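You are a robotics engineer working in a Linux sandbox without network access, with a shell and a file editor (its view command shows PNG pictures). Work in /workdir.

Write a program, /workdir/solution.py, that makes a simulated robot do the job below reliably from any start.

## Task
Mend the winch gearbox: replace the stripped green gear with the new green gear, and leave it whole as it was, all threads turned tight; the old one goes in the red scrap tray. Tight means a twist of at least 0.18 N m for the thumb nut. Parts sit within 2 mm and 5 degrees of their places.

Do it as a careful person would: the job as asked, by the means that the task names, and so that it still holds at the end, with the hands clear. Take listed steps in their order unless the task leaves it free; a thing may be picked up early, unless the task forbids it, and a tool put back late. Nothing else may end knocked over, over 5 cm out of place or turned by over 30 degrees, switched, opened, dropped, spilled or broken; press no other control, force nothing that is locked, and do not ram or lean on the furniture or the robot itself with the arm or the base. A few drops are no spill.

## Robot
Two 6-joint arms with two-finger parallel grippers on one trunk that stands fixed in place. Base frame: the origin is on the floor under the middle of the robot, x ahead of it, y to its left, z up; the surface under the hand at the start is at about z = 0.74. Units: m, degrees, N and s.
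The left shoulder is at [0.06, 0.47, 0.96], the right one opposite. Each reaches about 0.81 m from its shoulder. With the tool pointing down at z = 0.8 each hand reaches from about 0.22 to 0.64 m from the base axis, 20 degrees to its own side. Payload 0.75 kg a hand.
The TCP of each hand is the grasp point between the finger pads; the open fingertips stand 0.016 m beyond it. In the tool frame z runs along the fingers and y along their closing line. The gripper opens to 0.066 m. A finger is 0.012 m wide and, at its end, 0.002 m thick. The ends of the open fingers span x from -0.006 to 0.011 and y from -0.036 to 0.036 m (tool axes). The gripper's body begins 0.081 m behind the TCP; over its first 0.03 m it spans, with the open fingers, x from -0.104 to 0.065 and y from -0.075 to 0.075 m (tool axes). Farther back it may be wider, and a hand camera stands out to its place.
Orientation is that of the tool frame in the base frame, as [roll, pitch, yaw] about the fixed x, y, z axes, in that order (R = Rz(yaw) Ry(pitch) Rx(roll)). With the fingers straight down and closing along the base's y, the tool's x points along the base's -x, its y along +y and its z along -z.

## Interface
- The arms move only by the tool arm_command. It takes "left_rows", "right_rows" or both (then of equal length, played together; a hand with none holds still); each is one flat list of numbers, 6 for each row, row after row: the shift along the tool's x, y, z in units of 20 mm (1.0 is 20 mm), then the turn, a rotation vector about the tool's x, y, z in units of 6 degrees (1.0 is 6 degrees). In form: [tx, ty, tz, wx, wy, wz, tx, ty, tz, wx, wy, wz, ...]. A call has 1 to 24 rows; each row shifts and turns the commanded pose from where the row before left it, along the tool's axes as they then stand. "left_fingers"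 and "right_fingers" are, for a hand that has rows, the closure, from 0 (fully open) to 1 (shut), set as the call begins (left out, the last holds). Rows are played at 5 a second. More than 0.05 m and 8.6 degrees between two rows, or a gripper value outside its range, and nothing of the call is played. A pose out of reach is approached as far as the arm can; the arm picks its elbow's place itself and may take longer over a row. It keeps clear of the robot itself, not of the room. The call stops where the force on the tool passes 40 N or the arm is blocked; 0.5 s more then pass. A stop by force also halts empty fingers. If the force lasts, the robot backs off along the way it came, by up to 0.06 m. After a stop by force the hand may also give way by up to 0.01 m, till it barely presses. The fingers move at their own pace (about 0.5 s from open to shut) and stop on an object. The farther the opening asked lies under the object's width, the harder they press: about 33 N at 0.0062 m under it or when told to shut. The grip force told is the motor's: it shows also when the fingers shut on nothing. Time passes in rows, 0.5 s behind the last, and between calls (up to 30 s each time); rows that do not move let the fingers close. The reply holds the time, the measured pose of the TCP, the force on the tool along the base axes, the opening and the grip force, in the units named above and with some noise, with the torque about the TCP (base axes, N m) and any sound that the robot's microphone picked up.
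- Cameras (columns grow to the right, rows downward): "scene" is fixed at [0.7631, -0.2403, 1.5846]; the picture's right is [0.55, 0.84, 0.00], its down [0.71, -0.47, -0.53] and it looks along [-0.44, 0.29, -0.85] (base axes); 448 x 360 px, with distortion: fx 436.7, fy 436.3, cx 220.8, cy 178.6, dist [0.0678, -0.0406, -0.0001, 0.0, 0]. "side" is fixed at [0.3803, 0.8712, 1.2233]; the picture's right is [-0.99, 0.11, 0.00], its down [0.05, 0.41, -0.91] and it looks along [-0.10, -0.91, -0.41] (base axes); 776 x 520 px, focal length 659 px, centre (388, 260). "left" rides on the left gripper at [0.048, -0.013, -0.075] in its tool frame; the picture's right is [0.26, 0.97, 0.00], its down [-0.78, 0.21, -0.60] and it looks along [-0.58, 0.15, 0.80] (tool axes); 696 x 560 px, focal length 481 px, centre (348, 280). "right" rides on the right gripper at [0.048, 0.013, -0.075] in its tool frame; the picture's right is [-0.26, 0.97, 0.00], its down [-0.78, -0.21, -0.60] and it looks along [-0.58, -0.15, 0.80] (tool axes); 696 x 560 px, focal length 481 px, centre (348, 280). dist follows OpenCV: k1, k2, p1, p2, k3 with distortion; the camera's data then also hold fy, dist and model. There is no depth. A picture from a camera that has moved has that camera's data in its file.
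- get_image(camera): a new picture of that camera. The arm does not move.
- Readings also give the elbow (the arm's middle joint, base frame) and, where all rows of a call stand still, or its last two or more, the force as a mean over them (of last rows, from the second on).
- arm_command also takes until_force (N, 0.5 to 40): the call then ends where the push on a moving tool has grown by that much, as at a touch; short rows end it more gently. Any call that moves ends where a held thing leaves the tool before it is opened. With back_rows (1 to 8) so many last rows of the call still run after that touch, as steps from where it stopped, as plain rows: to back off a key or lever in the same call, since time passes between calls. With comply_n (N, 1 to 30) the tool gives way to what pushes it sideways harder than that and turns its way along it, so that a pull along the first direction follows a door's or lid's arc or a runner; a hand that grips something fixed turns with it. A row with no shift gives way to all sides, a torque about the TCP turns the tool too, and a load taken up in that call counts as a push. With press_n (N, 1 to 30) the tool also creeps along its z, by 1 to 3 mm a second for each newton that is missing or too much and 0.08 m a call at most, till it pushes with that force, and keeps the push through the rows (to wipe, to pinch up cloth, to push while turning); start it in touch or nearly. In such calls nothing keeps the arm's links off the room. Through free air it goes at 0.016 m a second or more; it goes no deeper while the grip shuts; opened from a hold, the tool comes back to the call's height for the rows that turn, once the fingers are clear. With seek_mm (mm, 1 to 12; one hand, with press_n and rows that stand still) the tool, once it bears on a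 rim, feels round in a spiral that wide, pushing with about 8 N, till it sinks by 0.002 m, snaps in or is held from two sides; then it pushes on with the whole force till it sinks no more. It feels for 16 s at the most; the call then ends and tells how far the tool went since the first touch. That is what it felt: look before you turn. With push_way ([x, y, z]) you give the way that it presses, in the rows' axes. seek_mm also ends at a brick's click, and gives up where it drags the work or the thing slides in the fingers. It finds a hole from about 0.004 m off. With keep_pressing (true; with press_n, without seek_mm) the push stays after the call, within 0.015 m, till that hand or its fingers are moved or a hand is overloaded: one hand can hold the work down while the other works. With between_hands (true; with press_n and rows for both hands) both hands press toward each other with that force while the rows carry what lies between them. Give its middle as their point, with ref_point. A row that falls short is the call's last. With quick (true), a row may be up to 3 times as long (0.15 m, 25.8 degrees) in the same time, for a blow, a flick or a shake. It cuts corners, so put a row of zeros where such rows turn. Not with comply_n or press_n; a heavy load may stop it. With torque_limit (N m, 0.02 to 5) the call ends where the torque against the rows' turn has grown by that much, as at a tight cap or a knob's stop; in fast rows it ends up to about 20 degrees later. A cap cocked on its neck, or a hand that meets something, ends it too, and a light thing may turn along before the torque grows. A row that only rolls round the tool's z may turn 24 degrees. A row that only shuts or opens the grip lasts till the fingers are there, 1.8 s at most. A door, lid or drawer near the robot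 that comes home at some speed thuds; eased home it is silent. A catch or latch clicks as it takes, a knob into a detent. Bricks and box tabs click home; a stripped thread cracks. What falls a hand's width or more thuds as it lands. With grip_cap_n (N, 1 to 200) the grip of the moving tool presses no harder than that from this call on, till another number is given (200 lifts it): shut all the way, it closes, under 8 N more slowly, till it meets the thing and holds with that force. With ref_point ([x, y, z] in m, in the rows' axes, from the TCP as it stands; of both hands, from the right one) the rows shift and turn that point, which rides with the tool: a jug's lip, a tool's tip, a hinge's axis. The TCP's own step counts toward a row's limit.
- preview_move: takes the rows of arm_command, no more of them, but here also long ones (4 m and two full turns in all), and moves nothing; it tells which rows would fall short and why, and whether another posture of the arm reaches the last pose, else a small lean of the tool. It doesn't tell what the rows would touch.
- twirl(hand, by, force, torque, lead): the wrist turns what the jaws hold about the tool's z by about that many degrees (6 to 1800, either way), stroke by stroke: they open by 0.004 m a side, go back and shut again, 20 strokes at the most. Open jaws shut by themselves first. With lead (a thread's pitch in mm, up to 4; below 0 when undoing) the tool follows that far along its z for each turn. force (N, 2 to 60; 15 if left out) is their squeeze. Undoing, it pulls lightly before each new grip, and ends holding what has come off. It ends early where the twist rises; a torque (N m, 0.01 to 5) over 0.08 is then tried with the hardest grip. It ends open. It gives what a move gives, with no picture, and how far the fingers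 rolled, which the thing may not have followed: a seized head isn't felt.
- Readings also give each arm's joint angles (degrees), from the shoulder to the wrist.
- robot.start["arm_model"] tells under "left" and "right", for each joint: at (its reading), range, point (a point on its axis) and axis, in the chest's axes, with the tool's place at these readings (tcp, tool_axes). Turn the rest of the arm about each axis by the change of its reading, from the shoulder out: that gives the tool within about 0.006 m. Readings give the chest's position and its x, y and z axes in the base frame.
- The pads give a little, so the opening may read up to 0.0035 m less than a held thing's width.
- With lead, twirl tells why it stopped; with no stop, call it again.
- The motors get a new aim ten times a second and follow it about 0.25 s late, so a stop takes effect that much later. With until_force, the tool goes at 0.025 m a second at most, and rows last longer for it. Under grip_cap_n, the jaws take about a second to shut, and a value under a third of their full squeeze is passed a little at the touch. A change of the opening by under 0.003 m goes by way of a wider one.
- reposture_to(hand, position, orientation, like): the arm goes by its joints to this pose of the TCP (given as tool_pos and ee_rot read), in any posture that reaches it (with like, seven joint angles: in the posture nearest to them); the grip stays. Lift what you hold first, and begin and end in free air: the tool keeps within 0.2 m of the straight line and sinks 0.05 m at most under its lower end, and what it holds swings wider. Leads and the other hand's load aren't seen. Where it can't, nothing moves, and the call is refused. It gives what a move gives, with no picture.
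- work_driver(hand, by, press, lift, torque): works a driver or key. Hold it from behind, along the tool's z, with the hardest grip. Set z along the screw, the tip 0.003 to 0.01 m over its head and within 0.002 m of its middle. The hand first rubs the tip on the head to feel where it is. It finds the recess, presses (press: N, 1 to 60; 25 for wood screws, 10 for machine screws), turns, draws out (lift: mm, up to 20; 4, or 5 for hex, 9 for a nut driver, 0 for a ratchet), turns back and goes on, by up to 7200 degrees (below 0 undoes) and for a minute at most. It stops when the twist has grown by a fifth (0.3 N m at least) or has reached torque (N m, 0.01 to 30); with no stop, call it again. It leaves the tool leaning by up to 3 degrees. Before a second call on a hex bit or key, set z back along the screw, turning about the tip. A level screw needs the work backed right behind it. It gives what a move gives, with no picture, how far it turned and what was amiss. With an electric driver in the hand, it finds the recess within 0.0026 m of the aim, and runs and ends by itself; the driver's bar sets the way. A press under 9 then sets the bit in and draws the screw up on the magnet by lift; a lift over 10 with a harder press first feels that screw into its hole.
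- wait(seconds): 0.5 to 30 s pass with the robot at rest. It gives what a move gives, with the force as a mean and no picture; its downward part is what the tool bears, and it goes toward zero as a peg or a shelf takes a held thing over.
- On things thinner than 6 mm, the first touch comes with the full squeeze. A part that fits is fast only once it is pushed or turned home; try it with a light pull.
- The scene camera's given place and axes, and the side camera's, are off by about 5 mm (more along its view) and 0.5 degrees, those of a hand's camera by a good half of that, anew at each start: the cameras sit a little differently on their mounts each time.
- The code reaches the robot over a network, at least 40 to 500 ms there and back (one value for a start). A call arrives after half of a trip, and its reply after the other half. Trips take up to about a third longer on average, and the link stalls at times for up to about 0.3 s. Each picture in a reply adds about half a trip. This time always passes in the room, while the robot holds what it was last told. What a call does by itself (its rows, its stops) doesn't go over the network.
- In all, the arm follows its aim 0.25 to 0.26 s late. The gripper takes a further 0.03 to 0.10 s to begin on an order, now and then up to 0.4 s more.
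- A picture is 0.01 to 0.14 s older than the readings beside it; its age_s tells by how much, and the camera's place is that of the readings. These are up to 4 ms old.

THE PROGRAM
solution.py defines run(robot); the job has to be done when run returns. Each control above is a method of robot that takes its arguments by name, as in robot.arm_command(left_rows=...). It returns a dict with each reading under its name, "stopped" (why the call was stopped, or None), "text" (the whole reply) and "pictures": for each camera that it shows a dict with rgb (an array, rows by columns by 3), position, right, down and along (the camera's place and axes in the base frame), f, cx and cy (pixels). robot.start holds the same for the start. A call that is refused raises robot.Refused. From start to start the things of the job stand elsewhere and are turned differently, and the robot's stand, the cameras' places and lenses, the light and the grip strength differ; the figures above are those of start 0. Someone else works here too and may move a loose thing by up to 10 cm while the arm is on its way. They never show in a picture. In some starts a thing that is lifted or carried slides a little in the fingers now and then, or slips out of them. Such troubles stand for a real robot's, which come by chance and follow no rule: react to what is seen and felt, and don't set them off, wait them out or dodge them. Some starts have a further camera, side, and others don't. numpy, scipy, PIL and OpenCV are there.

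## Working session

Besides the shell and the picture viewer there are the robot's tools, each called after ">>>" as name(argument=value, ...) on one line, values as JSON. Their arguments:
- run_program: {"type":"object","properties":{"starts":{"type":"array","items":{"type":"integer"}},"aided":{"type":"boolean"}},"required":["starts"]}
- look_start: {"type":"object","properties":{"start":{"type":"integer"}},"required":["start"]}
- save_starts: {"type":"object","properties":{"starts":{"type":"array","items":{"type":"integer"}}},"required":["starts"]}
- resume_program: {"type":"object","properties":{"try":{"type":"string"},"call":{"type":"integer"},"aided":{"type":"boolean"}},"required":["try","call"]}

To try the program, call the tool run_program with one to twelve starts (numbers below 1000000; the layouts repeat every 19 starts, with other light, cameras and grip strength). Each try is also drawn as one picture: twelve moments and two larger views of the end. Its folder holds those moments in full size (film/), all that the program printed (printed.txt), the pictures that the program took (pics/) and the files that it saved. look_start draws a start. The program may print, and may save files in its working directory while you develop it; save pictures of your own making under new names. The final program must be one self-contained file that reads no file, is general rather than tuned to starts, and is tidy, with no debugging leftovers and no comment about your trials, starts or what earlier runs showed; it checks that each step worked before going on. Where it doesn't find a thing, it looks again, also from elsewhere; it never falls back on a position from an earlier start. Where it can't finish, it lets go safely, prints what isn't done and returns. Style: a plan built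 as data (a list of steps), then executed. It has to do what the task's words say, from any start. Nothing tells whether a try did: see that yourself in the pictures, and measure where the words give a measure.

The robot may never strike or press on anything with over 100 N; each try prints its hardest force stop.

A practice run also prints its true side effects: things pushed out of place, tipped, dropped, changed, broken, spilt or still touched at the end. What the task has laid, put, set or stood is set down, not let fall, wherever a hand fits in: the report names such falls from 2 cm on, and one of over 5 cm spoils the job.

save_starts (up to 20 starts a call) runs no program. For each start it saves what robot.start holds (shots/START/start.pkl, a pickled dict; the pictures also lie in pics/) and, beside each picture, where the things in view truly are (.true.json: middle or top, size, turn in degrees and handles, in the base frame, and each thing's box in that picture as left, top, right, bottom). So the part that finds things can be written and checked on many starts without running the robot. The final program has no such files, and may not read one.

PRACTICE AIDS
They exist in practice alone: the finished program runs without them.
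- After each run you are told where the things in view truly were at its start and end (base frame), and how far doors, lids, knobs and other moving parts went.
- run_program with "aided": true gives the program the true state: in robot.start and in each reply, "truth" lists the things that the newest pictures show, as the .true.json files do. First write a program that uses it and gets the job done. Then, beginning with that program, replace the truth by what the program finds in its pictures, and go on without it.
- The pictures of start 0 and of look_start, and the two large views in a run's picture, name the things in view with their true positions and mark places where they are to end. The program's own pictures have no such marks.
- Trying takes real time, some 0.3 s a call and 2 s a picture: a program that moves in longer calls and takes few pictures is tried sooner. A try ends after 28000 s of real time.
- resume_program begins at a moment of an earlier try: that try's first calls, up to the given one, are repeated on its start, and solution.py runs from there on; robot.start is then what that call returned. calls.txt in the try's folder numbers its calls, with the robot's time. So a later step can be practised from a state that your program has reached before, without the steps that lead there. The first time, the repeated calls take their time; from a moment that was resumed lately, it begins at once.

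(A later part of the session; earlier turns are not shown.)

>>> run_program(starts=[100,101,102,103,104,105,34,35,10], aided=true)

```text
start 100: the program ran to its end; ended at 1208 s after 581 calls; force stops 0; side effects: none; picture: runs/030_start100/film.png
truly, at the start (base frame, m): gearbox case middle [0.342, 0.054, 0.786], turned -43.0 degrees; orange gear middle [0.329, 0.067, 0.795], turned -43.0 degrees; green gear middle [0.352, 0.279, 0.767], turned -117.0 degrees; blue drum gear middle [0.382, 0.017, 0.804], turned -43.0 degrees; bridge bar middle [0.342, 0.054, 0.822], turned -43.0 degrees; thumb nut middle [0.269, 0.123, 0.832], turned -43.0 degrees; thumb nut middle [0.415, -0.014, 0.832], turned -43.0 degrees; stripped green gear middle [0.357, 0.043, 0.8], turned -43.0 degrees; winch scrap top [0.317, -0.166, 0.744], turned 50.0 degrees; red scrap tray middle [0.317, -0.166, 0.755], turned 50.0 degrees; peg board middle [0.392, 0.236, 0.752], turned -90.0 degrees; forty-tooth gear middle [0.53, 0.179, 0.747], turned -126.0 degrees; twenty-four-tooth gear middle [0.53, 0.12, 0.747], turned -50.0 degrees; thirty-six-tooth gear middle [0.53, 0.061, 0.747], turned -78.0 degrees; gears tray middle [0.56, 0.12, 0.76], turned -90.0 degrees; model wheel middle [0.544, -0.1, 0.755], turned -58.0 degrees
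truly, at the end (base frame, m): gearbox case middle [0.341, 0.052, 0.786], turned -44.0 degrees; orange gear middle [0.328, 0.065, 0.795], turned -47.0 degrees; green gear middle [0.354, 0.04, 0.8], turned -153.0 degrees; blue drum gear middle [0.38, 0.014, 0.804], turned -43.0 degrees; bridge bar middle [0.341, 0.052, 0.822], turned -45.0 degrees; thumb nut middle [0.355, 0.425, 0.746], turned -3.0 degrees; thumb nut middle [0.337, -0.356, 0.754], turned 112.0 degrees; stripped green gear middle [0.317, -0.167, 0.761], turned -56.0 degrees; winch scrap top [0.317, -0.166, 0.744], turned 50.0 degrees; programming lead plug middle [0.482, 0.669, 0.968], turned -90.0 degrees; main mouse middle [0.366, 0.624, 0.761], turned -48.0 degrees; main mouse second button middle [0.396, 0.631, 0.767], slid to -0.0 (shut 0.0, open 0.001); hard mouse pad middle [0.337, 0.643, 0.741], turned -87.0 degrees; memory stick middle [0.484, 0.434, 0.744], turned -70.0 degrees; peg board middle [0.392, 0.236, 0.752], turned -90.0 degrees; generator crank middle [0.613, -0.5, 0.823], turned to -0.0 degrees (shut 0.0, open 360.0)
truly, parts that move: main mouse second button slides from 0 (shut) to 1 (open) mm: -0 at the start, -0 to -0 on the way, -0 at the end; tower power button slides from 0 (shut) to 2 (open) mm: -0 at the start, -0 to -0 on the way, -0 at the end; generator crank turns from 0 (shut) to 360 (open) degrees: -0 at the start, -0 to -0 on the way, -0 at the end
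unscrew the drum-end nut: TOPPLED drum-end nut
unscrew the motor-end nut: TOPPLED motor-end nut
take off the bridge bar: the bridge bar is not in the fingers
screw on the motor-end nut: the motor-end nut does not catch its thread
screw on the motor-end nut: the motor-end nut does not catch its thread
screw on the motor-end nut: the motor-end nut does not catch its thread
screw on the motor-end nut: the motor-end nut does not catch its thread
screw on the motor-end nut: the motor-end nut does not catch its thread
screw on the motor-end nut: the motor-end nut does not catch its thread
screw on the motor-end nut: the motor-end nut does not catch its thread
screw on the motor-end nut: the motor-end nut does not catch its thread
screw on the motor-end nut: the motor-end nut does not catch its thread
screw on the motor-end nut: the motor-end nut does not catch its thread
Not done from screw on the motor-end nut

start 101: the program ran to its end; ended at 866 s after 504 calls; force stops 0; side effects: none; picture: runs/030_start101/film.png
truly, at the start (base frame, m): gearbox case middle [0.36, -0.056, 0.786], turned -92.0 degrees; orange gear middle [0.361, -0.038, 0.795], turned -92.0 degrees; green gear middle [0.443, 0.155, 0.757], turned 9.0 degrees; blue drum gear middle [0.359, -0.111, 0.804], turned -92.0 degrees; bridge bar middle [0.36, -0.056, 0.822], turned -92.0 degrees; thumb nut middle [0.363, 0.044, 0.832], turned -92.0 degrees; thumb nut middle [0.358, -0.156, 0.832], turned -92.0 degrees; stripped green gear middle [0.362, -0.075, 0.8], turned -92.0 degrees; winch scrap top [0.37, -0.293, 0.744], turned -122.0 degrees; red scrap tray middle [0.37, -0.293, 0.755], turned -122.0 degrees; nine-hole beam middle [0.56, -0.26, 0.745], turned -28.0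 degrees; peg board middle [0.406, 0.292, 0.752], turned -64.0 degrees; thirty-six-tooth gear middle [0.59, -0.34, 0.743], turned -90.0 degrees; twenty-four-tooth gear middle [0.58, 0.12, 0.747], turned -50.0 degrees; thirty-six-tooth gear middle [0.58, 0.061, 0.747], turned -78.0 degrees; forty-tooth gear middle [0.58, 0.179, 0.747], turned -126.0 degrees
truly, at the end (base frame, m): gearbox case middle [0.352, -0.056, 0.786], turned -94.0 degrees; orange gear middle [0.354, -0.038, 0.795], turned -93.0 degrees; green gear middle [0.351, -0.075, 0.8], turned 28.0 degrees; blue drum gear middle [0.348, -0.111, 0.804], turned -98.0 degrees; bridge bar middle [0.352, -0.056, 0.822], turned -94.0 degrees; thumb nut middle [0.359, 0.043, 0.832], turned 170.0 degrees; thumb nut middle [0.345, -0.156, 0.832], turned 171.0 degrees; stripped green gear middle [0.372, -0.293, 0.761], turned -125.0 degrees; winch scrap top [0.37, -0.293, 0.744], turned -122.0 degrees; main mouse middle [0.416, 0.624, 0.761], turned -48.0 degrees; red scrap tray middle [0.37, -0.293, 0.755], turned -122.0 degrees; hard mouse pad middle [0.387, 0.643, 0.741], turned -87.0 degrees; peg board middle [0.406, 0.292, 0.752], turned -64.0 degrees; memory stick middle [0.534, 0.434, 0.744], turned -70.0 degrees; generator crank middle [0.663, -0.5, 0.823], turned to -0.0 degrees (shut 0.0, open 360.0); fifteen-hole beam middle [0.578, 0.334, 0.749], turned -88.0 degrees
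truly, parts that move: main mouse second button slides from 0 (shut) to 1 (open) mm: -0 at the start, -0 to -0 on the way, -0 at the end; main mouse wheel turns from 0 (shut) to 360 (open) degrees: -0 at the start, -0 to -0 on the way, -0 at the end; generator crank turns from 0 (shut) to 360 (open) degrees: -0 at the start, -0 to -0 on the way, -0 at the end; generator pinion turns from 0 (shut) to 360 (open) degrees: 0 at the start, 0 to 0 on the way, 0 at the end; tower power button slides from 0 (shut) to 2 (open) mm: -0 at the start, -0 to -0 on the way, -0 at the end; top drawer slides from 0 (shut) to 380 (open) mm: 0 at the start, 0 to 0 on the way, 0 at the end
take off the drum gear: TOPPLED drum gear
fit the new gear: the new gear is no longer where it was
Reached step 13 of 13

start 102: the program ran to its end; ended at 994 s after 519 calls; force stops 0; side effects: none; picture: runs/030_start102/film.png
truly, at the start (base frame, m): gearbox case middle [0.288, -0.021, 0.786], turned -89.0 degrees; orange gear middle [0.288, -0.003, 0.795], turned -89.0 degrees; green gear middle [0.431, 0.13, 0.757], turned -106.0 degrees; blue drum gear middle [0.289, -0.075, 0.804], turned -89.0 degrees; bridge bar middle [0.288, -0.021, 0.822], turned -89.0 degrees; thumb nut middle [0.286, 0.079, 0.832], turned -89.0 degrees; thumb nut middle [0.29, -0.121, 0.832], turned -89.0 degrees; stripped green gear middle [0.291, -0.039, 0.8], turned -89.0 degrees; winch scrap top [0.365, -0.288, 0.744], turned -81.0 degrees; peg board middle [0.316, 0.253, 0.752], turned -92.0 degrees; twenty-four-tooth gear middle [0.53, 0.12, 0.747], turned -50.0 degrees; thirty-six-tooth gear middle [0.53, 0.061, 0.747], turned -78.0 degrees; forty-tooth gear middle [0.53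, 0.179, 0.747], turned -126.0 degrees; gears tray middle [0.56, 0.12, 0.76], turned -90.0 degrees; forty-tooth gear middle [0.59, 0.12, 0.747], turned -95.0 degrees; red scrap tray middle [0.365, -0.288, 0.755], turned -81.0 degrees
truly, at the end (base frame, m): gearbox case middle [0.284, -0.021, 0.786], turned -91.0 degrees; orange gear middle [0.285, -0.003, 0.795], turned -90.0 degrees; green gear middle [0.283, -0.039, 0.8], turned -123.0 degrees; blue drum gear middle [0.283, -0.075, 0.804], turned -91.0 degrees; bridge bar middle [0.284, -0.022, 0.822], turned -91.0 degrees; thumb nut middle [0.287, 0.079, 0.832], turned 178.0 degrees; thumb nut middle [0.282, -0.121, 0.832], turned -58.0 degrees; stripped green gear middle [0.37, -0.289, 0.761], turned -113.0 degrees; winch scrap top [0.365, -0.288, 0.744], turned -81.0 degrees; main mouse middle [0.366, 0.624, 0.761], turned -48.0 degrees; main mouse second button middle [0.396, 0.631, 0.767], slid to -0.0 (shut 0.0, open 0.001); hard mouse pad middle [0.337, 0.643, 0.741], turned -87.0 degrees; red scrap tray middle [0.365, -0.288, 0.755], turned -81.0 degrees; memory stick middle [0.484, 0.434, 0.744], turned -70.0 degrees; peg board middle [0.316, 0.253, 0.752], turned -92.0 degrees; generator crank middle [0.613, -0.5, 0.823], turned to -0.0 degrees (shut 0.0, open 360.0)
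truly, parts that move: main mouse second button slides from 0 (shut) to 1 (open) mm: -0 at the start, -0 to -0 on the way, -0 at the end; generator crank turns from 0 (shut) to 360 (open) degrees: -0 at the start, -0 to -0 on the way, -0 at the end; generator pinion turns from 0 (shut) to 360 (open) degrees: 0 at the start, 0 to 0 on the way, 0 at the end; tower power button slides from 0 (shut) to 2 (open) mm: -0 at the start, -0 to -0 on the way, -0 at the end; main mouse wheel turns from 0 (shut) to 360 (open) degrees: -0 at the start, -0 to -0 on the way, -0 at the end; main mouse main button slides from 0 (shut) to 1 (open) mm: -0 at the start, -0 to -0 on the way, -0 at the end
fit the new gear: TOPPLED new gear
Reached step 13 of 13

start 103: the program ran to its end; ended at 1236 s after 753 calls; force stops 0; side effects: none; picture: runs/030_start103/film.png
truly, at the start (base frame, m): gearbox case middle [0.356, -0.125, 0.786], turned -131.0 degrees; orange gear middle [0.368, -0.111, 0.795], turned -131.0 degrees; green gear middle [0.377, 0.172, 0.77], turned -94.0 degrees; blue drum gear middle [0.321, -0.166, 0.804], turned -131.0 degrees; bridge bar middle [0.356, -0.125, 0.822], turned -131.0 degrees; thumb nut middle [0.422, -0.049, 0.832], turned -131.0 degrees; thumb nut middle [0.291, -0.2, 0.832], turned -131.0 degrees; stripped green gear middle [0.346, -0.14, 0.8], turned -131.0 degrees; winch scrap top [0.354, -0.342, 0.744], turned -62.0 degrees; peg board middle [0.32, 0.131, 0.752], turned -68.0 degrees; red scrap tray middle [0.354, -0.342, 0.755], turned -62.0 degrees; nine-hole beam middle [0.51, -0.36, 0.745], turned -28.0 degrees; thirty-six-tooth gear middle [0.54, -0.44, 0.743], turned -90.0 degrees; twenty-four-tooth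 gear middle [0.53, 0.02, 0.747], turned -50.0 degrees; thirty-six-tooth gear middle [0.53, -0.039, 0.747], turned -78.0 degrees; forty-tooth gear middle [0.53, 0.079, 0.747], turned -126.0 degrees
truly, at the end (base frame, m): gearbox case middle [0.351, -0.132, 0.786], turned -131.0 degrees; orange gear middle [0.363, -0.118, 0.795], turned -130.0 degrees; green gear middle [0.339, -0.145, 0.8], turned -117.0 degrees; blue drum gear middle [0.315, -0.173, 0.804], turned -136.0 degrees; bridge bar middle [0.35, -0.132, 0.822], turned -131.0 degrees; thumb nut middle [0.417, -0.057, 0.832], turned 127.0 degrees; thumb nut middle [0.284, -0.207, 0.832], turned 126.0 degrees; stripped green gear middle [0.352, -0.344, 0.761], turned -155.0 degrees; winch scrap top [0.354, -0.342, 0.744], turned -62.0 degrees; programming lead plug middle [0.482, 0.569, 0.968], turned -90.0 degrees; main mouse second button middle [0.396, 0.531, 0.767], slid to -0.0 (shut 0.0, open 0.001); main mouse middle [0.366, 0.524, 0.761], turned -48.0 degrees; main mouse main button middle [0.376, 0.553, 0.767], slid to -0.0 (shut 0.0, open 0.001); hard mouse pad middle [0.337, 0.543, 0.741], turned -87.0 degrees; red scrap tray middle [0.354, -0.342, 0.755], turned -62.0 degrees; memory stick middle [0.484, 0.334, 0.744], turned -70.0 degrees
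truly, parts that move: main mouse main button slides from 0 (shut) to 1 (open) mm: -0 at the start, -0 to -0 on the way, -0 at the end; main mouse second button slides from 0 (shut) to 1 (open) mm: -0 at the start, -0 to -0 on the way, -0 at the end; main mouse wheel turns from 0 (shut) to 360 (open) degrees: -0 at the start, -0 to -0 on the way, -0 at the end; tower power button slides from 0 (shut) to 2 (open) mm: -0 at the start, -0 to -0 on the way, -0 at the end; generator crank turns from 0 (shut) to 360 (open) degrees: -0 at the start, -0 to -0 on the way, -0 at the end; generator pinion turns from 0 (shut) to 360 (open) degrees: 0 at the start, 0 to 0 on the way, 0 at the end; top drawer slides from 0 (shut) to 380 (open) mm: 0 at the start, 0 to 0 on the way, 0 at the end
scrap the stripped gear: TOPPLED stripped gear
fit the bridge bar: the bridge bar is not down on its seat
fit the bridge bar: the bridge bar is not down on its seat
fit the bridge bar: the bridge bar is not down on its seat
fit the bridge bar: the bridge bar is not down on its seat
fit the bridge bar: the bridge bar is not down on its seat
fit the bridge bar: the bridge bar is not down on its seat
fit the bridge bar: the bridge bar is not down on its seat
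screw on the motor-end nut: the motor-end nut has slid in the fingers
screw on the motor-end nut: the motor-end nut does not catch its thread
Reached step 13 of 13

start 104: the program ran to its end; ended at 751 s after 390 calls; force stops 0; side effects: none; picture: runs/030_start104/film.png
truly, at the start (base frame, m): gearbox case middle [0.379, -0.157, 0.786], turned -101.0 degrees; orange gear middle [0.383, -0.139, 0.795], turned -101.0 degrees; green gear middle [0.385, 0.178, 0.764], turned -152.0 degrees; blue drum gear middle [0.369, -0.21, 0.804], turned -101.0 degrees; bridge bar middle [0.379, -0.157, 0.822], turned -101.0 degrees; thumb nut middle [0.398, -0.058, 0.832], turned -101.0 degrees; thumb nut middle [0.361, -0.255, 0.832], turned -101.0 degrees; stripped green gear middle [0.378, -0.175, 0.8], turned -101.0 degrees; winch scrap top [0.41, -0.366, 0.744], turned -83.0 degrees; peg board middle [0.418, 0.126, 0.752], turned -83.0 degrees; red scrap tray middle [0.41, -0.366, 0.755], turned -83.0 degrees; twenty-four-tooth gear middle [0.58, 0.02, 0.747], turned -50.0 degrees; nine-hole beam middle [0.56, -0.36, 0.745], turned -28.0 degrees; forty-tooth gear middle [0.58, 0.079, 0.747], turned -126.0 degrees; thirty-six-tooth gear middle [0.58, -0.039, 0.747], turned -78.0 degrees; thirty-six-tooth gear middle [0.59, -0.44, 0.743], turned -90.0 degrees
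truly, at the end (base frame, m): gearbox case middle [0.378, -0.156, 0.786], turned -100.0 degrees; orange gear middle [0.382, -0.138, 0.795], turned -101.0 degrees; green gear middle [0.375, -0.174, 0.8], turned 64.0 degrees; blue drum gear middle [0.285, -0.623, 0.76], turned 11.0 degrees; bridge bar middle [0.399, -0.535, 0.744], turned 151.0 degrees; thumb nut middle [0.37, -0.653, 0.746], turned 88.0 degrees; thumb nut middle [0.335, -0.552, 0.747], turned 66.0 degrees; stripped green gear middle [0.415, -0.367, 0.761], turned -127.0 degrees; winch scrap top [0.411, -0.366, 0.744], turned -83.0 degrees; main mouse middle [0.416, 0.524, 0.761], turned -48.0 degrees; red scrap tray middle [0.411, -0.366, 0.755], turned -83.0 degrees; main mouse second button middle [0.446, 0.531, 0.767], slid to -0.0 (shut 0.0, open 0.001); hard mouse pad middle [0.387, 0.543, 0.741], turned -87.0 degrees; nine-hole beam middle [0.56, -0.36, 0.745], turned -28.0 degrees; memory stick middle [0.534, 0.334, 0.744], turned -70.0 degrees; thirty-six-tooth gear middle [0.59, -0.44, 0.743], turned -90.0 degrees
truly, parts that move: main mouse second button slides from 0 (shut) to 1 (open) mm: -0 at the start, -0 to -0 on the way, -0 at the end; main mouse wheel turns from 0 (shut) to 360 (open) degrees: -0 at the start, -0 to -0 on the way, -0 at the end; main mouse main button slides from 0 (shut) to 1 (open) mm: -0 at the start, -0 to -0 on the way, -0 at the end; tower power button slides from 0 (shut) to 2 (open) mm: -0 at the start, -0 to -0 on the way, -0 at the end; generator crank turns from 0 (shut) to 360 (open) degrees: -0 at the start, -0 to -0 on the way, -0 at the end; top drawer slides from 0 (shut) to 380 (open) mm: 0 at the start, 0 to 0 on the way, 0 at the end; generator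 pinion turns from 0 (shut) to 360 (open) degrees: 0 at the start, 0 to 0 on the way, 0 at the end; kitchen scale tare button slides from 0 (shut) to 2 (open) mm: -0 at the start, -0 to -0 on the way, -0 at the end
unscrew the motor-end nut: TOPPLED motor-end nut
take off the drum gear: TOPPLED drum gear
fit the drum gear: the drum gear is no longer where it was
fit the drum gear: the drum gear is no longer where it was
fit the drum gear: the drum gear is no longer where it was
fit the drum gear: the drum gear is no longer where it was
fit the drum gear: the drum gear is no longer where it was
fit the drum gear: the drum gear is no longer where it was
fit the drum gear: the drum gear is no longer where it was
fit the drum gear: the drum gear is no longer where it was
fit the drum gear: the drum gear is no longer where it was
fit the drum gear: the drum gear is no longer where it was
Not done from fit the drum gear

start 105: the program ran to its end; ended at 926 s after 537 calls; force stops 1, the hardest at 40 N; side effects: none; picture: runs/030_start105/film.png
truly, at the start (base frame, m): gearbox case middle [0.464, 0.052, 0.786], turned -83.0 degrees; orange gear middle [0.462, 0.07, 0.795], turned -83.0 degrees; green gear middle [0.366, 0.369, 0.77], turned -13.0 degrees; blue drum gear middle [0.47, -0.002, 0.804], turned -83.0 degrees; bridge bar middle [0.464, 0.052, 0.822], turned -83.0 degrees; thumb nut middle [0.452, 0.151, 0.832], turned -83.0 degrees; thumb nut middle [0.476, -0.047, 0.832], turned -83.0 degrees; stripped green gear middle [0.468, 0.034, 0.8], turned -83.0 degrees; winch scrap top [0.366, -0.189, 0.744], turned -77.0 degrees; red scrap tray middle [0.366, -0.189, 0.755], turned -77.0 degrees; nine-hole beam middle [0.56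, -0.16, 0.745], turned -28.0 degrees; thirty-six-tooth gear middle [0.59, -0.24, 0.743], turned -90.0 degrees; model wheel middle [0.594, 0.0, 0.755], turned -58.0 degrees; model wheel middle [0.646, -0.06, 0.755], turned -62.0 degrees; wheels tray middle [0.62, 0.0, 0.76], turned -90.0 degrees; model wheel middle [0.646, 0.06, 0.755], turned -52.0 degrees
truly, at the end (base frame, m): gearbox case middle [0.453, 0.051, 0.786], turned -87.0 degrees; orange gear middle [0.453, 0.069, 0.795], turned -85.0 degrees; green gear middle [0.454, 0.033, 0.8], turned 91.0 degrees; blue drum gear middle [0.456, -0.003, 0.804], turned -86.0 degrees; bridge bar middle [0.454, 0.051, 0.822], turned -87.0 degrees; thumb nut middle [0.448, 0.151, 0.832], turned -176.0 degrees; thumb nut middle [0.459, -0.049, 0.832], turned -179.0 degrees; stripped green gear middle [0.367, -0.191, 0.761], turned -100.0 degrees; winch scrap top [0.366, -0.189, 0.744], turned -77.0 degrees; peg board middle [0.358, 0.356, 0.752], turned -86.0 degrees; memory stick middle [0.534, 0.534, 0.744], turned -70.0 degrees; programming lead plug middle [0.532, 0.769, 0.968], turned -90.0 degrees; main mouse middle [0.416, 0.724, 0.761], turned -48.0 degrees; fifteen-hole beam middle [0.578, 0.434, 0.749], turned -88.0 degrees; main mouse second button middle [0.446, 0.731, 0.767], slid to -0.0 (shut 0.0, open 0.001); rubber stamp middle [0.58, -0.6, 0.779], turned -90.0 degrees
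truly, parts that move: generator crank turns from 0 (shut) to 360 (open) degrees: -0 at the start, -0 to -0 on the way, -0 at the end; main mouse second button slides from 0 (shut) to 1 (open) mm: -0 at the start, -0 to -0 on the way, -0 at the end; top drawer slides from 0 (shut) to 380 (open) mm: 0 at the start, 0 to 0 on the way, 0 at the end
scrap the stripped gear: TOPPLED stripped gear
fit the new gear: TOPPLED new gear
Reached step 13 of 13

start 34: the program ran to its end; ended at 1403 s after 791 calls; force stops 0; side effects: none; picture: runs/030_start34/film.png
truly, at the start (base frame, m): gearbox case middle [0.403, -0.068, 0.786], turned -134.0 degrees; orange gear middle [0.415, -0.054, 0.795], turned -134.0 degrees; green gear middle [0.352, 0.088, 0.769], turned -83.0 degrees; blue drum gear middle [0.365, -0.107, 0.804], turned -134.0 degrees; bridge bar middle [0.403, -0.068, 0.822], turned -134.0 degrees; thumb nut middle [0.472, 0.005, 0.832], turned -134.0 degrees; thumb nut middle [0.334, -0.14, 0.832], turned -134.0 degrees; stripped green gear middle [0.392, -0.082, 0.8], turned -134.0 degrees; winch scrap top [0.395, -0.274, 0.744], turned 103.0 degrees; red scrap tray middle [0.395, -0.274, 0.755], turned 103.0 degrees; peg board middle [0.38, 0.141, 0.752], turned -65.0 degrees; nine-hole beam middle [0.56, -0.36, 0.745], turned -28.0 degrees; model wheel middle [0.594, -0.2, 0.755], turned -58.0 degrees; wheels tray middle [0.62, -0.2, 0.76], turned -90.0 degrees; model wheel middle [0.646, -0.26, 0.755], turned -62.0 degrees; twenty-four-tooth gear middle [0.58, 0.02, 0.747], turned -50.0 degrees
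truly, at the end (base frame, m): gearbox case middle [0.407, -0.075, 0.786], turned -138.0 degrees; orange gear middle [0.421, -0.063, 0.795], turned -139.0 degrees; green gear middle [0.394, -0.087, 0.8], turned -95.0 degrees; blue drum gear middle [0.367, -0.112, 0.804], turned -140.0 degrees; bridge bar middle [0.407, -0.075, 0.822], turned -138.0 degrees; thumb nut middle [0.481, -0.007, 0.832], turned -155.0 degrees; thumb nut middle [0.333, -0.142, 0.832], turned 133.0 degrees; stripped green gear middle [0.398, -0.279, 0.761], turned -153.0 degrees; winch scrap top [0.395, -0.274, 0.744], turned 103.0 degrees; hard mouse pad middle [0.387, 0.543, 0.741], turned -87.0 degrees; red scrap tray middle [0.395, -0.274, 0.755], turned 103.0 degrees; nine-hole beam middle [0.56, -0.36, 0.745], turned -28.0 degrees; thirty-six-tooth gear middle [0.59, -0.44, 0.743], turned -90.0 degrees; generator crank middle [0.663, -0.6, 0.823], turned to -0.0 degrees (shut 0.0, open 360.0); peg board middle [0.38, 0.141, 0.752], turned -65.0 degrees; generator pinion middle [0.673, -0.635, 0.84], turned to 0.0 degrees (shut 0.0, open 360.0)
truly, parts that move: main mouse wheel turns from 0 (shut) to 360 (open) degrees: -0 at the start, -0 to -0 on the way, -0 at the end; main mouse second button slides from 0 (shut) to 1 (open) mm: -0 at the start, -0 to -0 on the way, -0 at the end; top drawer slides from 0 (shut) to 380 (open) mm: 0 at the start, 0 to 0 on the way, 0 at the end; generator crank turns from 0 (shut) to 360 (open) degrees: -0 at the start, -0 to -0 on the way, -0 at the end; generator pinion turns from 0 (shut) to 360 (open) degrees: 0 at the start, 0 to 0 on the way, 0 at the end; main mouse main button slides from 0 (shut) to 1 (open) mm: -0 at the start, -0 to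 -0 on the way, -0 at the end; tower power button slides from 0 (shut) to 2 (open) mm: -0 at the start, -0 to -0 on the way, -0 at the end
screw on the motor-end nut: the gearbox is no longer where it was
screw on the motor-end nut: the left hand was stopped as it turned
Reached step 13 of 13

start 35: the program ran to its end; ended at 818 s after 477 calls; force stops 0; side effects: none; picture: runs/030_start35/film.png
truly, at the start (base frame, m): gearbox case middle [0.375, 0.061, 0.786], turned -129.0 degrees; orange gear middle [0.387, 0.075, 0.795], turned -129.0 degrees; green gear middle [0.402, 0.372, 0.757], turned 31.0 degrees; blue drum gear middle [0.341, 0.018, 0.804], turned -129.0 degrees; bridge bar middle [0.375, 0.061, 0.822], turned -129.0 degrees; thumb nut middle [0.438, 0.139, 0.832], turned -129.0 degrees; thumb nut middle [0.313, -0.017, 0.832], turned -129.0 degrees; stripped green gear middle [0.366, 0.045, 0.8], turned -129.0 degrees; winch scrap top [0.373, -0.178, 0.744], turned 150.0 degrees; peg board middle [0.44, 0.288, 0.752], turned -92.0 degrees; red scrap tray middle [0.373, -0.178, 0.755], turned 150.0 degrees; forty-tooth gear middle [0.58, 0.179, 0.747], turned -126.0 degrees; fifteen-hole beam middle [0.578, 0.334, 0.749], turned -88.0 degrees; twenty-four-tooth gear middle [0.58, 0.12, 0.747], turned -50.0 degrees; memory stick middle [0.534, 0.434, 0.744], turned -70.0 degrees; eleven-hole beam middle [0.606, 0.34, 0.749], turned -91.0 degrees
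truly, at the end (base frame, m): gearbox case middle [0.373, 0.057, 0.786], turned -127.0 degrees; orange gear middle [0.384, 0.072, 0.795], turned -125.0 degrees; green gear middle [0.362, 0.043, 0.8], turned -5.0 degrees; blue drum gear middle [0.341, 0.014, 0.804], turned -132.0 degrees; bridge bar middle [0.373, 0.057, 0.822], turned -127.0 degrees; thumb nut middle [0.433, 0.137, 0.832], turned 143.0 degrees; thumb nut middle [0.313, -0.023, 0.832], turned 153.0 degrees; stripped green gear middle [0.377, -0.178, 0.761], turned -150.0 degrees; winch scrap top [0.373, -0.178, 0.744], turned 150.0 degrees; main mouse middle [0.416, 0.624, 0.761], turned -48.0 degrees; main mouse second button middle [0.446, 0.631, 0.767], slid to -0.0 (shut 0.0, open 0.001); hard mouse pad middle [0.387, 0.643, 0.741], turned -87.0 degrees; peg board middle [0.44, 0.288, 0.752], turned -92.0 degrees; memory stick middle [0.534, 0.434, 0.744], turned -70.0 degrees; red scrap tray middle [0.373, -0.178, 0.755], turned 150.0 degrees; fifteen-hole beam middle [0.578, 0.334, 0.749], turned -88.0 degrees
truly, parts that move: generator crank turns from 0 (shut) to 360 (open) degrees: -0 at the start, -0 to -0 on the way, -0 at the end; generator pinion turns from 0 (shut) to 360 (open) degrees: 0 at the start, 0 to 0 on the way, 0 at the end; main mouse second button slides from 0 (shut) to 1 (open) mm: -0 at the start, -0 to -0 on the way, -0 at the end; tower power button slides from 0 (shut) to 2 (open) mm: -0 at the start, -0 to -0 on the way, -0 at the end; main mouse wheel turns from 0 (shut) to 360 (open) degrees: -0 at the start, -0 to -0 on the way, -0 at the end; top drawer slides from 0 (shut) to 380 (open) mm: 0 at the start, 0 to 0 on the way, 0 at the end
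screw on the drum-end nut: the drum-end nut is no longer where it was
Reached step 13 of 13

start 10: the program ran to its end; ended at 875 s after 497 calls; force stops 0; side effects: none; picture: runs/030_start10/film.png
truly, at the start (base frame, m): gearbox case middle [0.464, 0.052, 0.786], turned -83.0 degrees; orange gear middle [0.462, 0.07, 0.795], turned -83.0 degrees; green gear middle [0.366, 0.369, 0.77], turned -13.0 degrees; blue drum gear middle [0.47, -0.002, 0.804], turned -83.0 degrees; bridge bar middle [0.464, 0.052, 0.822], turned -83.0 degrees; thumb nut middle [0.452, 0.152, 0.832], turned -83.0 degrees; thumb nut middle [0.476, -0.047, 0.832], turned -83.0 degrees; stripped green gear middle [0.468, 0.035, 0.8], turned -83.0 degrees; winch scrap top [0.366, -0.189, 0.744], turned -76.0 degrees; red scrap tray middle [0.366, -0.189, 0.755], turned -76.0 degrees; peg board middle [0.358, 0.356, 0.752], turned -86.0 degrees; nine-hole beam middle [0.56, -0.16, 0.745], turned -28.0 degrees
truly, at the end (base frame, m): gearbox case middle [0.455, 0.05, 0.786], turned -85.0 degrees; orange gear middle [0.454, 0.068, 0.795], turned -86.0 degrees; green gear middle [0.457, 0.032, 0.8], turned -167.0 degrees; blue drum gear middle [0.46, -0.004, 0.804], turned -80.0 degrees; bridge bar middle [0.455, 0.05, 0.822], turned -85.0 degrees; thumb nut middle [0.447, 0.15, 0.832], turned 177.0 degrees; thumb nut middle [0.463, -0.049, 0.832], turned -174.0 degrees; stripped green gear middle [0.366, -0.192, 0.761], turned -167.0 degrees; winch scrap top [0.366, -0.189, 0.744], turned -77.0 degrees; peg board middle [0.358, 0.356, 0.752], turned -86.0 degrees; memory stick middle [0.534, 0.534, 0.744], turned -70.0 degrees; fifteen-hole beam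 middle [0.578, 0.434, 0.749], turned -88.0 degrees; hard mouse pad middle [0.387, 0.743, 0.741], turned -87.0 degrees; rubber stamp middle [0.58, -0.6, 0.779], turned -90.0 degrees; red scrap tray middle [0.366, -0.189, 0.755], turned -77.0 degrees; eleven-hole beam middle [0.606, 0.44, 0.749], turned -91.0 degrees
truly, parts that move: generator crank turns from 0 (shut) to 360 (open) degrees: -0 at the start, -0 to -0 on the way, -0 at the end; top drawer slides from 0 (shut) to 380 (open) mm: 0 at the start, 0 to 0 on the way, 0 at the end; main mouse second button slides from 0 (shut) to 1 (open) mm: -0 at the start, -0 to -0 on the way, -0 at the end; main mouse wheel turns from 0 (shut) to 360 (open) degrees: -0 at the start, -0 to -0 on the way, -0 at the end; main mouse main button slides from 0 (shut) to 1 (open) mm: -0 at the start, -0 to -0 on the way, -0 at the end
Reached step 13 of 13
```

```bash
cd /workdir; for s in 100 101 102 103 104 105; do echo == $s; grep -B1 "TROUBLE.*TOPPLED" runs/030_start$s/log.txt | cut -c1-260; done; awk '/CHECKPOINT.*fit the bridge/{f=1} f' runs/030_start103/log.txt | grep -v "surprise [0-9]\.\|_sight_" | sed -e 's/  */ /g; s/\[ /[/g; s/ \]/]/g' | cut -c1-170 | head -75
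```

```text
== 100
    truth gearbox 341 52 786 y-44 t0; green g 352 279 767 y-117 t0; blue dr 380 14 804 y-44 t0; bridge  341 52 822 y-44 t0; thumb n 269 122 832 y-44 t0; thumb n 337 -356 754 y112 t90; strippe 355 41 800 y-44 t0; red scr 317 -166 755 y50 t0
TROUBLE unscrew the drum-end nut TOPPLED drum-end nut | call 112
--
    truth gearbox 341 52 786 y-44 t0; green g 352 279 767 y-117 t0; blue dr 380 14 804 y-44 t0; bridge  341 52 822 y-44 t0; thumb n 358 426 746 y-52 t180; thumb n 337 -356 754 y112 t90; strippe 355 41 800 y-44 t0
TROUBLE unscrew the motor-end nut TOPPLED motor-end nut | call 178
== 101
    truth gearbox 360 -55 786 y-91 t0; green g 443 155 757 y9 t0; blue dr 520 -159 752 y-101 t0; bridge  389 -584 744 y-135 t0; thumb n 334 396 747 y153 t0; thumb n 372 -505 747 y65 t0; strippe 362 -73 800 y-91 t0; red scr 370 -293 755 y-122 t0
TROUBLE take off the drum gear TOPPLED drum gear | call 215
== 102
    truth gearbox 288 -20 786 y-89 t0; green g 462 346 757 y-78 t0; blue dr 324 -599 752 y179 t0; bridge  361 457 744 y31 t0; thumb n 347 395 747 y166 t0; thumb n 352 -501 747 y67 t0; strippe 370 -289 761 y-113 t0
TROUBLE fit the new gear TOPPLED new gear | call 259
== 103
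    truth gearbox 356 -125 786 y-131 t0; green g 377 172 770 y-94 t9; blue dr 439 -217 752 y-151 t0; bridge  386 -506 744 y180 t0; thumb n 337 -647 747 y-13 t0; thumb n 337 -554 747 y6 t0; strippe 485 -630 757 y159 t0
TROUBLE scrap the stripped gear TOPPLED stripped gear | call 229
== 104
    truth gearbox 378 -156 786 y-100 t0; green g 385 178 764 y-152 t17; blue dr 368 -210 804 y-100 t0; bridge  378 -156 822 y-100 t0; thumb n 370 -653 746 y88 t180; thumb n 335 -552 747 y66 t0; strippe 377 -175 800 y-100 t0; red scr 410 -366 755 y-83 t0
TROUBLE unscrew the motor-end nut TOPPLED motor-end nut | call 174
--
    truth gearbox 378 -156 786 y-100 t0; green g 385 178 764 y-152 t17; blue dr 350 -675 752 y-81 t180; bridge  399 -535 744 y151 t0; thumb n 370 -653 746 y88 t180; thumb n 335 -552 747 y66 t0; strippe 377 -175 800 y-100 t0
TROUBLE take off the drum gear TOPPLED drum gear | call 217
== 105
    truth gearbox 463 52 786 y-84 t0; green g 366 369 770 y-13 t7; blue dr 390 246 752 y1 t0; bridge  407 488 744 y-31 t0; thumb n 340 102 747 y108 t0; thumb n 350 -395 747 y99 t0; strippe 397 -22 757 y-87 t0; red scr 366 -189 755 y-77 t0
TROUBLE scrap the stripped gear TOPPLED stripped gear | call 238
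--
    truth gearbox 463 52 786 y-84 t0; green g 393 -12 757 y81 t0; blue dr 390 246 752 y1 t0; bridge  407 488 744 y-31 t0; thumb n 340 102 747 y108 t0; thumb n 350 -395 747 y99 t0; strippe 367 -191 761 y-100 t0; red scr 366 -189 755 y-77 t0
TROUBLE fit the new gear TOPPLED new gear | call 289
CHECKPOINT 330 step 9 fit the bridge bar clock 579 cpu 46
n213_measure_bridge_bar call 332 score 0.63 n 311 [-0.75 0.51 0.29] [-8.43 -1.67 0.05]
n214_measure_bridge_bar call 332 score 0.51 n 311 [-0.61 1.32 1.33] [-0.17 -0.29 -0.22]
n215_measure_bridge_bar call 332 score 0.53 n 311 [0.03 0.03 0.27] [-0.59 -0.34 0.07]
n216_measure_bridge_bar call 332 score 0.54 n 311 [0. -0.01 0.05] [-0.6 -0.06 0.02]
n217_measure_bridge_bar call 332 score 0.51 n 311 [-1.04 0.45 1.36] [-0.16 -0.28 -0.08]
choice bridge bar right cost 1.5
relay inf None
take bridge bar right lean 0 roll 6 [384.79 -502.78 741.66] tilt 0
n218_measure_bridge_bar call 334 score 0.70 n 203 [0.41 -0.55 1.62] [-0.51 0.03 -0.02]
n219_measure_bridge_bar call 334 score 0.70 n 203 [-1.1 0.33 2.5] [-0.22 -0.43 -0.]
 shut 19.0 F [-4.3 -0.2 4.1]
 lifted 31.5 F [-0.4 0.3 -9.4]
n220_measure_bridge_bar call 339 score 0.62 n 150 [0.96 0.42 -0.61] [1.13 -0. -0.06]
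 in hand [-1.86 0.2 17.08] [0.04 -1.11 -57.28] open 19.0 rel [265.44 271.95 -44.28] tilt [0.63 0.8] yaw -49.6
n222_measure_bridge_bar call 342 score 0.64 n 179 [-0.65 -0.83 0.73] [-1.2 -1.45 0.07]
 in hand [-0.8 0.01 16.36] [0.08 0.77 -57.29] open 19.0 rel [1.18 1.71 41.12] tilt [-0.18 -1.82] yaw 0.0
n224_measure_bridge_bar call 344 score 0.70 n 179 [-0.08 -0.13 0.23] [-0.5 -0.41 -0.01]
 in hand [-0.65 -0.06 16.13] [-0.04 1.41 -57.28] open 19.0 rel [-1.05 0.6 18.93] tilt [-0.14 -0.75] yaw 0.2
 aimed True rel [-0.45 0.55 17.51] tilt [-0.36 -0.51] yaw -0.0
 touched rel [-0.32 0.41 14.04] tilt [-0.51 -0.52] yaw -0.1 F [-2.3 -2.8 11.]
 sought rel [-0.06 0.33 0.79] tilt [-0.46 -0.53] yaw -0.1 F [-3.1 -4.1 6.]
n226_measure_bridge_bar call 350 score 0.69 n 171 [-0.06 -0.04 0.11] [-0.07 -0.39 0.04]
n227_measure_bridge_bar call 350 score 0.54 n 221 [-0. -0. 0.02] [0.02 0.01 -0.01]
 in hand [-0.6 -0.06 16.02] [0.17 1.75 -57.27] open 19.0 rel [-0.34 0.07 0.94] tilt [-0.26 -0.87] yaw -0.1
 pressed rel [-0.61 0.13 0.93] tilt [-0.17 -0.83] yaw -0.1 F [1.5 0.6 10.9]
n229_measure_bridge_bar call 352 score 0.68 n 171 [0. 0.01 0.02] [0.03 0.18 -0.01]
n230_measure_bridge_bar call 352 score 0.54 n 221 [0.01 -0.01 0.01] [-0.03 -0.04 -0.01]
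 in hand [-0.59 -0.05 15.99] [0.07 1.6 -57.27] open 19.0 rel [-0.45 0.07 0.94] tilt [-0.27 -0.67] yaw -0.1
 released [-1.59 -2.33 -2.43]
n232_measure_bridge_bar call 357 score 0.72 n 191 [-0.84 -0.37 1.59] [-0.07 0.95 0.02]
n233_measure_bridge_bar call 357 score 0.71 n 191 [-0.29 0.1 -0.83] [0.58 0.18 0.02]
 mounted True rel [0.09 -0.32 1.7] tilt [-0.63 0.51] yaw -0.1
n235_measure_bridge_bar call 359 score 0.66 n 249 [-0.14 -0.07 1.34] [-1.81 -1.17 0.01]
n236_measure_bridge_bar call 359 score 0.67 n 250 [-0.5 -0.29 -5.94] [-2.38 -1.36 -0.06]
n237_measure_bridge_bar call 359 score 0.68 n 250 [-0.8 -0.46 -13.35] [-2.64 -1.25 -0.12]
n238_measure_bridge_bar call 359 score 0.70 n 249 [0.09 0.02 -0.17] [-0.77 -0.97 0.06]
n239_measure_bridge_bar call 359 score 0.67 n 250 [0.06 -0.23 -1.09] [0.29 -0.24 0.08]
 mounted True rel [0.11 0.2 1.39] tilt [-0.74 -3.9] yaw -0.1
TROUBLE fit the bridge bar the bridge bar is not down on its seat | call 359
choice bridge bar right cost 0.5
relay inf None
take bridge bar right lean 0 roll -1 [350.87 -123.9 819.39] tilt 4
 shut 19.4 F [-0.8 -1.5 3.9]
 lifted 8.5 F [0.3 0.4 -8.]
n241_box_rise_right call 368 score 0.40 n 250 [0.15 0.43 -0.56] [-0.28 -0.12 0.01]
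 lifted 28.6 F [0.2 0.5 -7.4]
n242_box_rise_right call 370 score 0.37 n 290 [0.5 1.01 -2.6] [-0.2 0.21 0.04]
n243_measure_bridge_bar call 370 score 0.64 n 180 [0.35 0.25 -0.76] [1.71 1.6 -0.12]
 in hand [-0.55 0.4 17.7] [0.01 -2.47 -57.24] open 19.4 rel [0.04 -0.4 29.22] tilt [-0.84 -1.49] yaw -0.1
n245_measure_bridge_bar call 372 score 0.67 n 180 [0.08 0. -0.15] [0.29 0.25 0.01]
 in hand [-0.61 0.37 17.85] [0.06 -2.85 -57.22] open 19.4 rel [-0.08 0.21 20.39] tilt [-0.33 0.51] yaw 0.0
 aimed True rel [-0.08 0.21 20.39] tilt [-0.33 0.51] yaw 0.0
 touched rel [-0.19 0.15 11.53] tilt [-0.33 0.55] yaw 0.1 F [0.6 0.8 3.3]
 sought rel [-0.32 0.16 0.49] tilt [-0.25 0.59] yaw -0.0 F [-0.7 0.1 8.6]
n247_measure_bridge_bar call 375 score 0.65 n 173 [0.38 0.04 -0.36] [-2.6 -3.42 0.14]
n248_measure_bridge_bar call 375 score 0.52 n 228 [0.01 -0.01 0.02] [-0.2 -0.33 -0.]
 in hand [-0.9 -0.18 18.23] [0.33 1.44 -57.28] open 19.4 rel [-0.71 0.46 0.23] tilt [0.01 -3.69] yaw 0.1
 pressed rel [-0.71 0.53 0.23] tilt [0.02 -3.78] yaw 0.1 F [-5.6 -6.8 7.4]
n250_measure_bridge_bar call 377 score 0.65 n 172 [-0.03 -0.02 0.04] [-0.21 -0.21 0.01]
 in hand [-0.87 -0.2 18.19] [0.31 1.73 -57.27] open 19.4 rel [-0.71 0.41 0.3] tilt [0.01 -4.07] yaw 0.1
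 released [-1.23 -1.84 -0.34]
n252_measure_bridge_bar call 382 score 0.70 n 153 [-0.72 -0.42 1.36] [-0.92 0.33 -0.37]
n253_measure_bridge_bar call 382 score 0.70 n 152 [0.06 -0.16 -0.1] [0.11 0.13 -0.01]
 mounted True rel [0.08 0.14 1.56] tilt [-0.93 -4.25] yaw -0.3
n255_measure_bridge_bar call 384 score 0.66 n 250 [-0.18 -0.13 1.58] [-1.48 -0.77 0.12]
n256_measure_bridge_bar call 384 score 0.67 n 250 [-0.56 -0.37 -5.64] [-2.11 -0.99 0.04]
n257_measure_bridge_bar call 384 score 0.67 n 250 [-0.93 -0.6 -12.88] [-2.54 -0.97 -0.02]
n258_measure_bridge_bar call 384 score 0.68 n 250 [-0.16 -0.12 0.32] [-0.94 -0.79 -0.]
n259_measure_bridge_bar call 384 score 0.66 n 251 [0.04 -0.21 -1.11] [0.39 -0.08 0.07]
 mounted True rel [0.11 0.16 1.58] tilt [-0.79 -3.14] yaw -0.2
TROUBLE fit the bridge bar the bridge bar is not down on its seat | call 384
choice bridge bar right cost 0.4
relay inf None
take bridge bar right lean 0 roll -1 [350.87 -123.84 819.58] tilt 3
```

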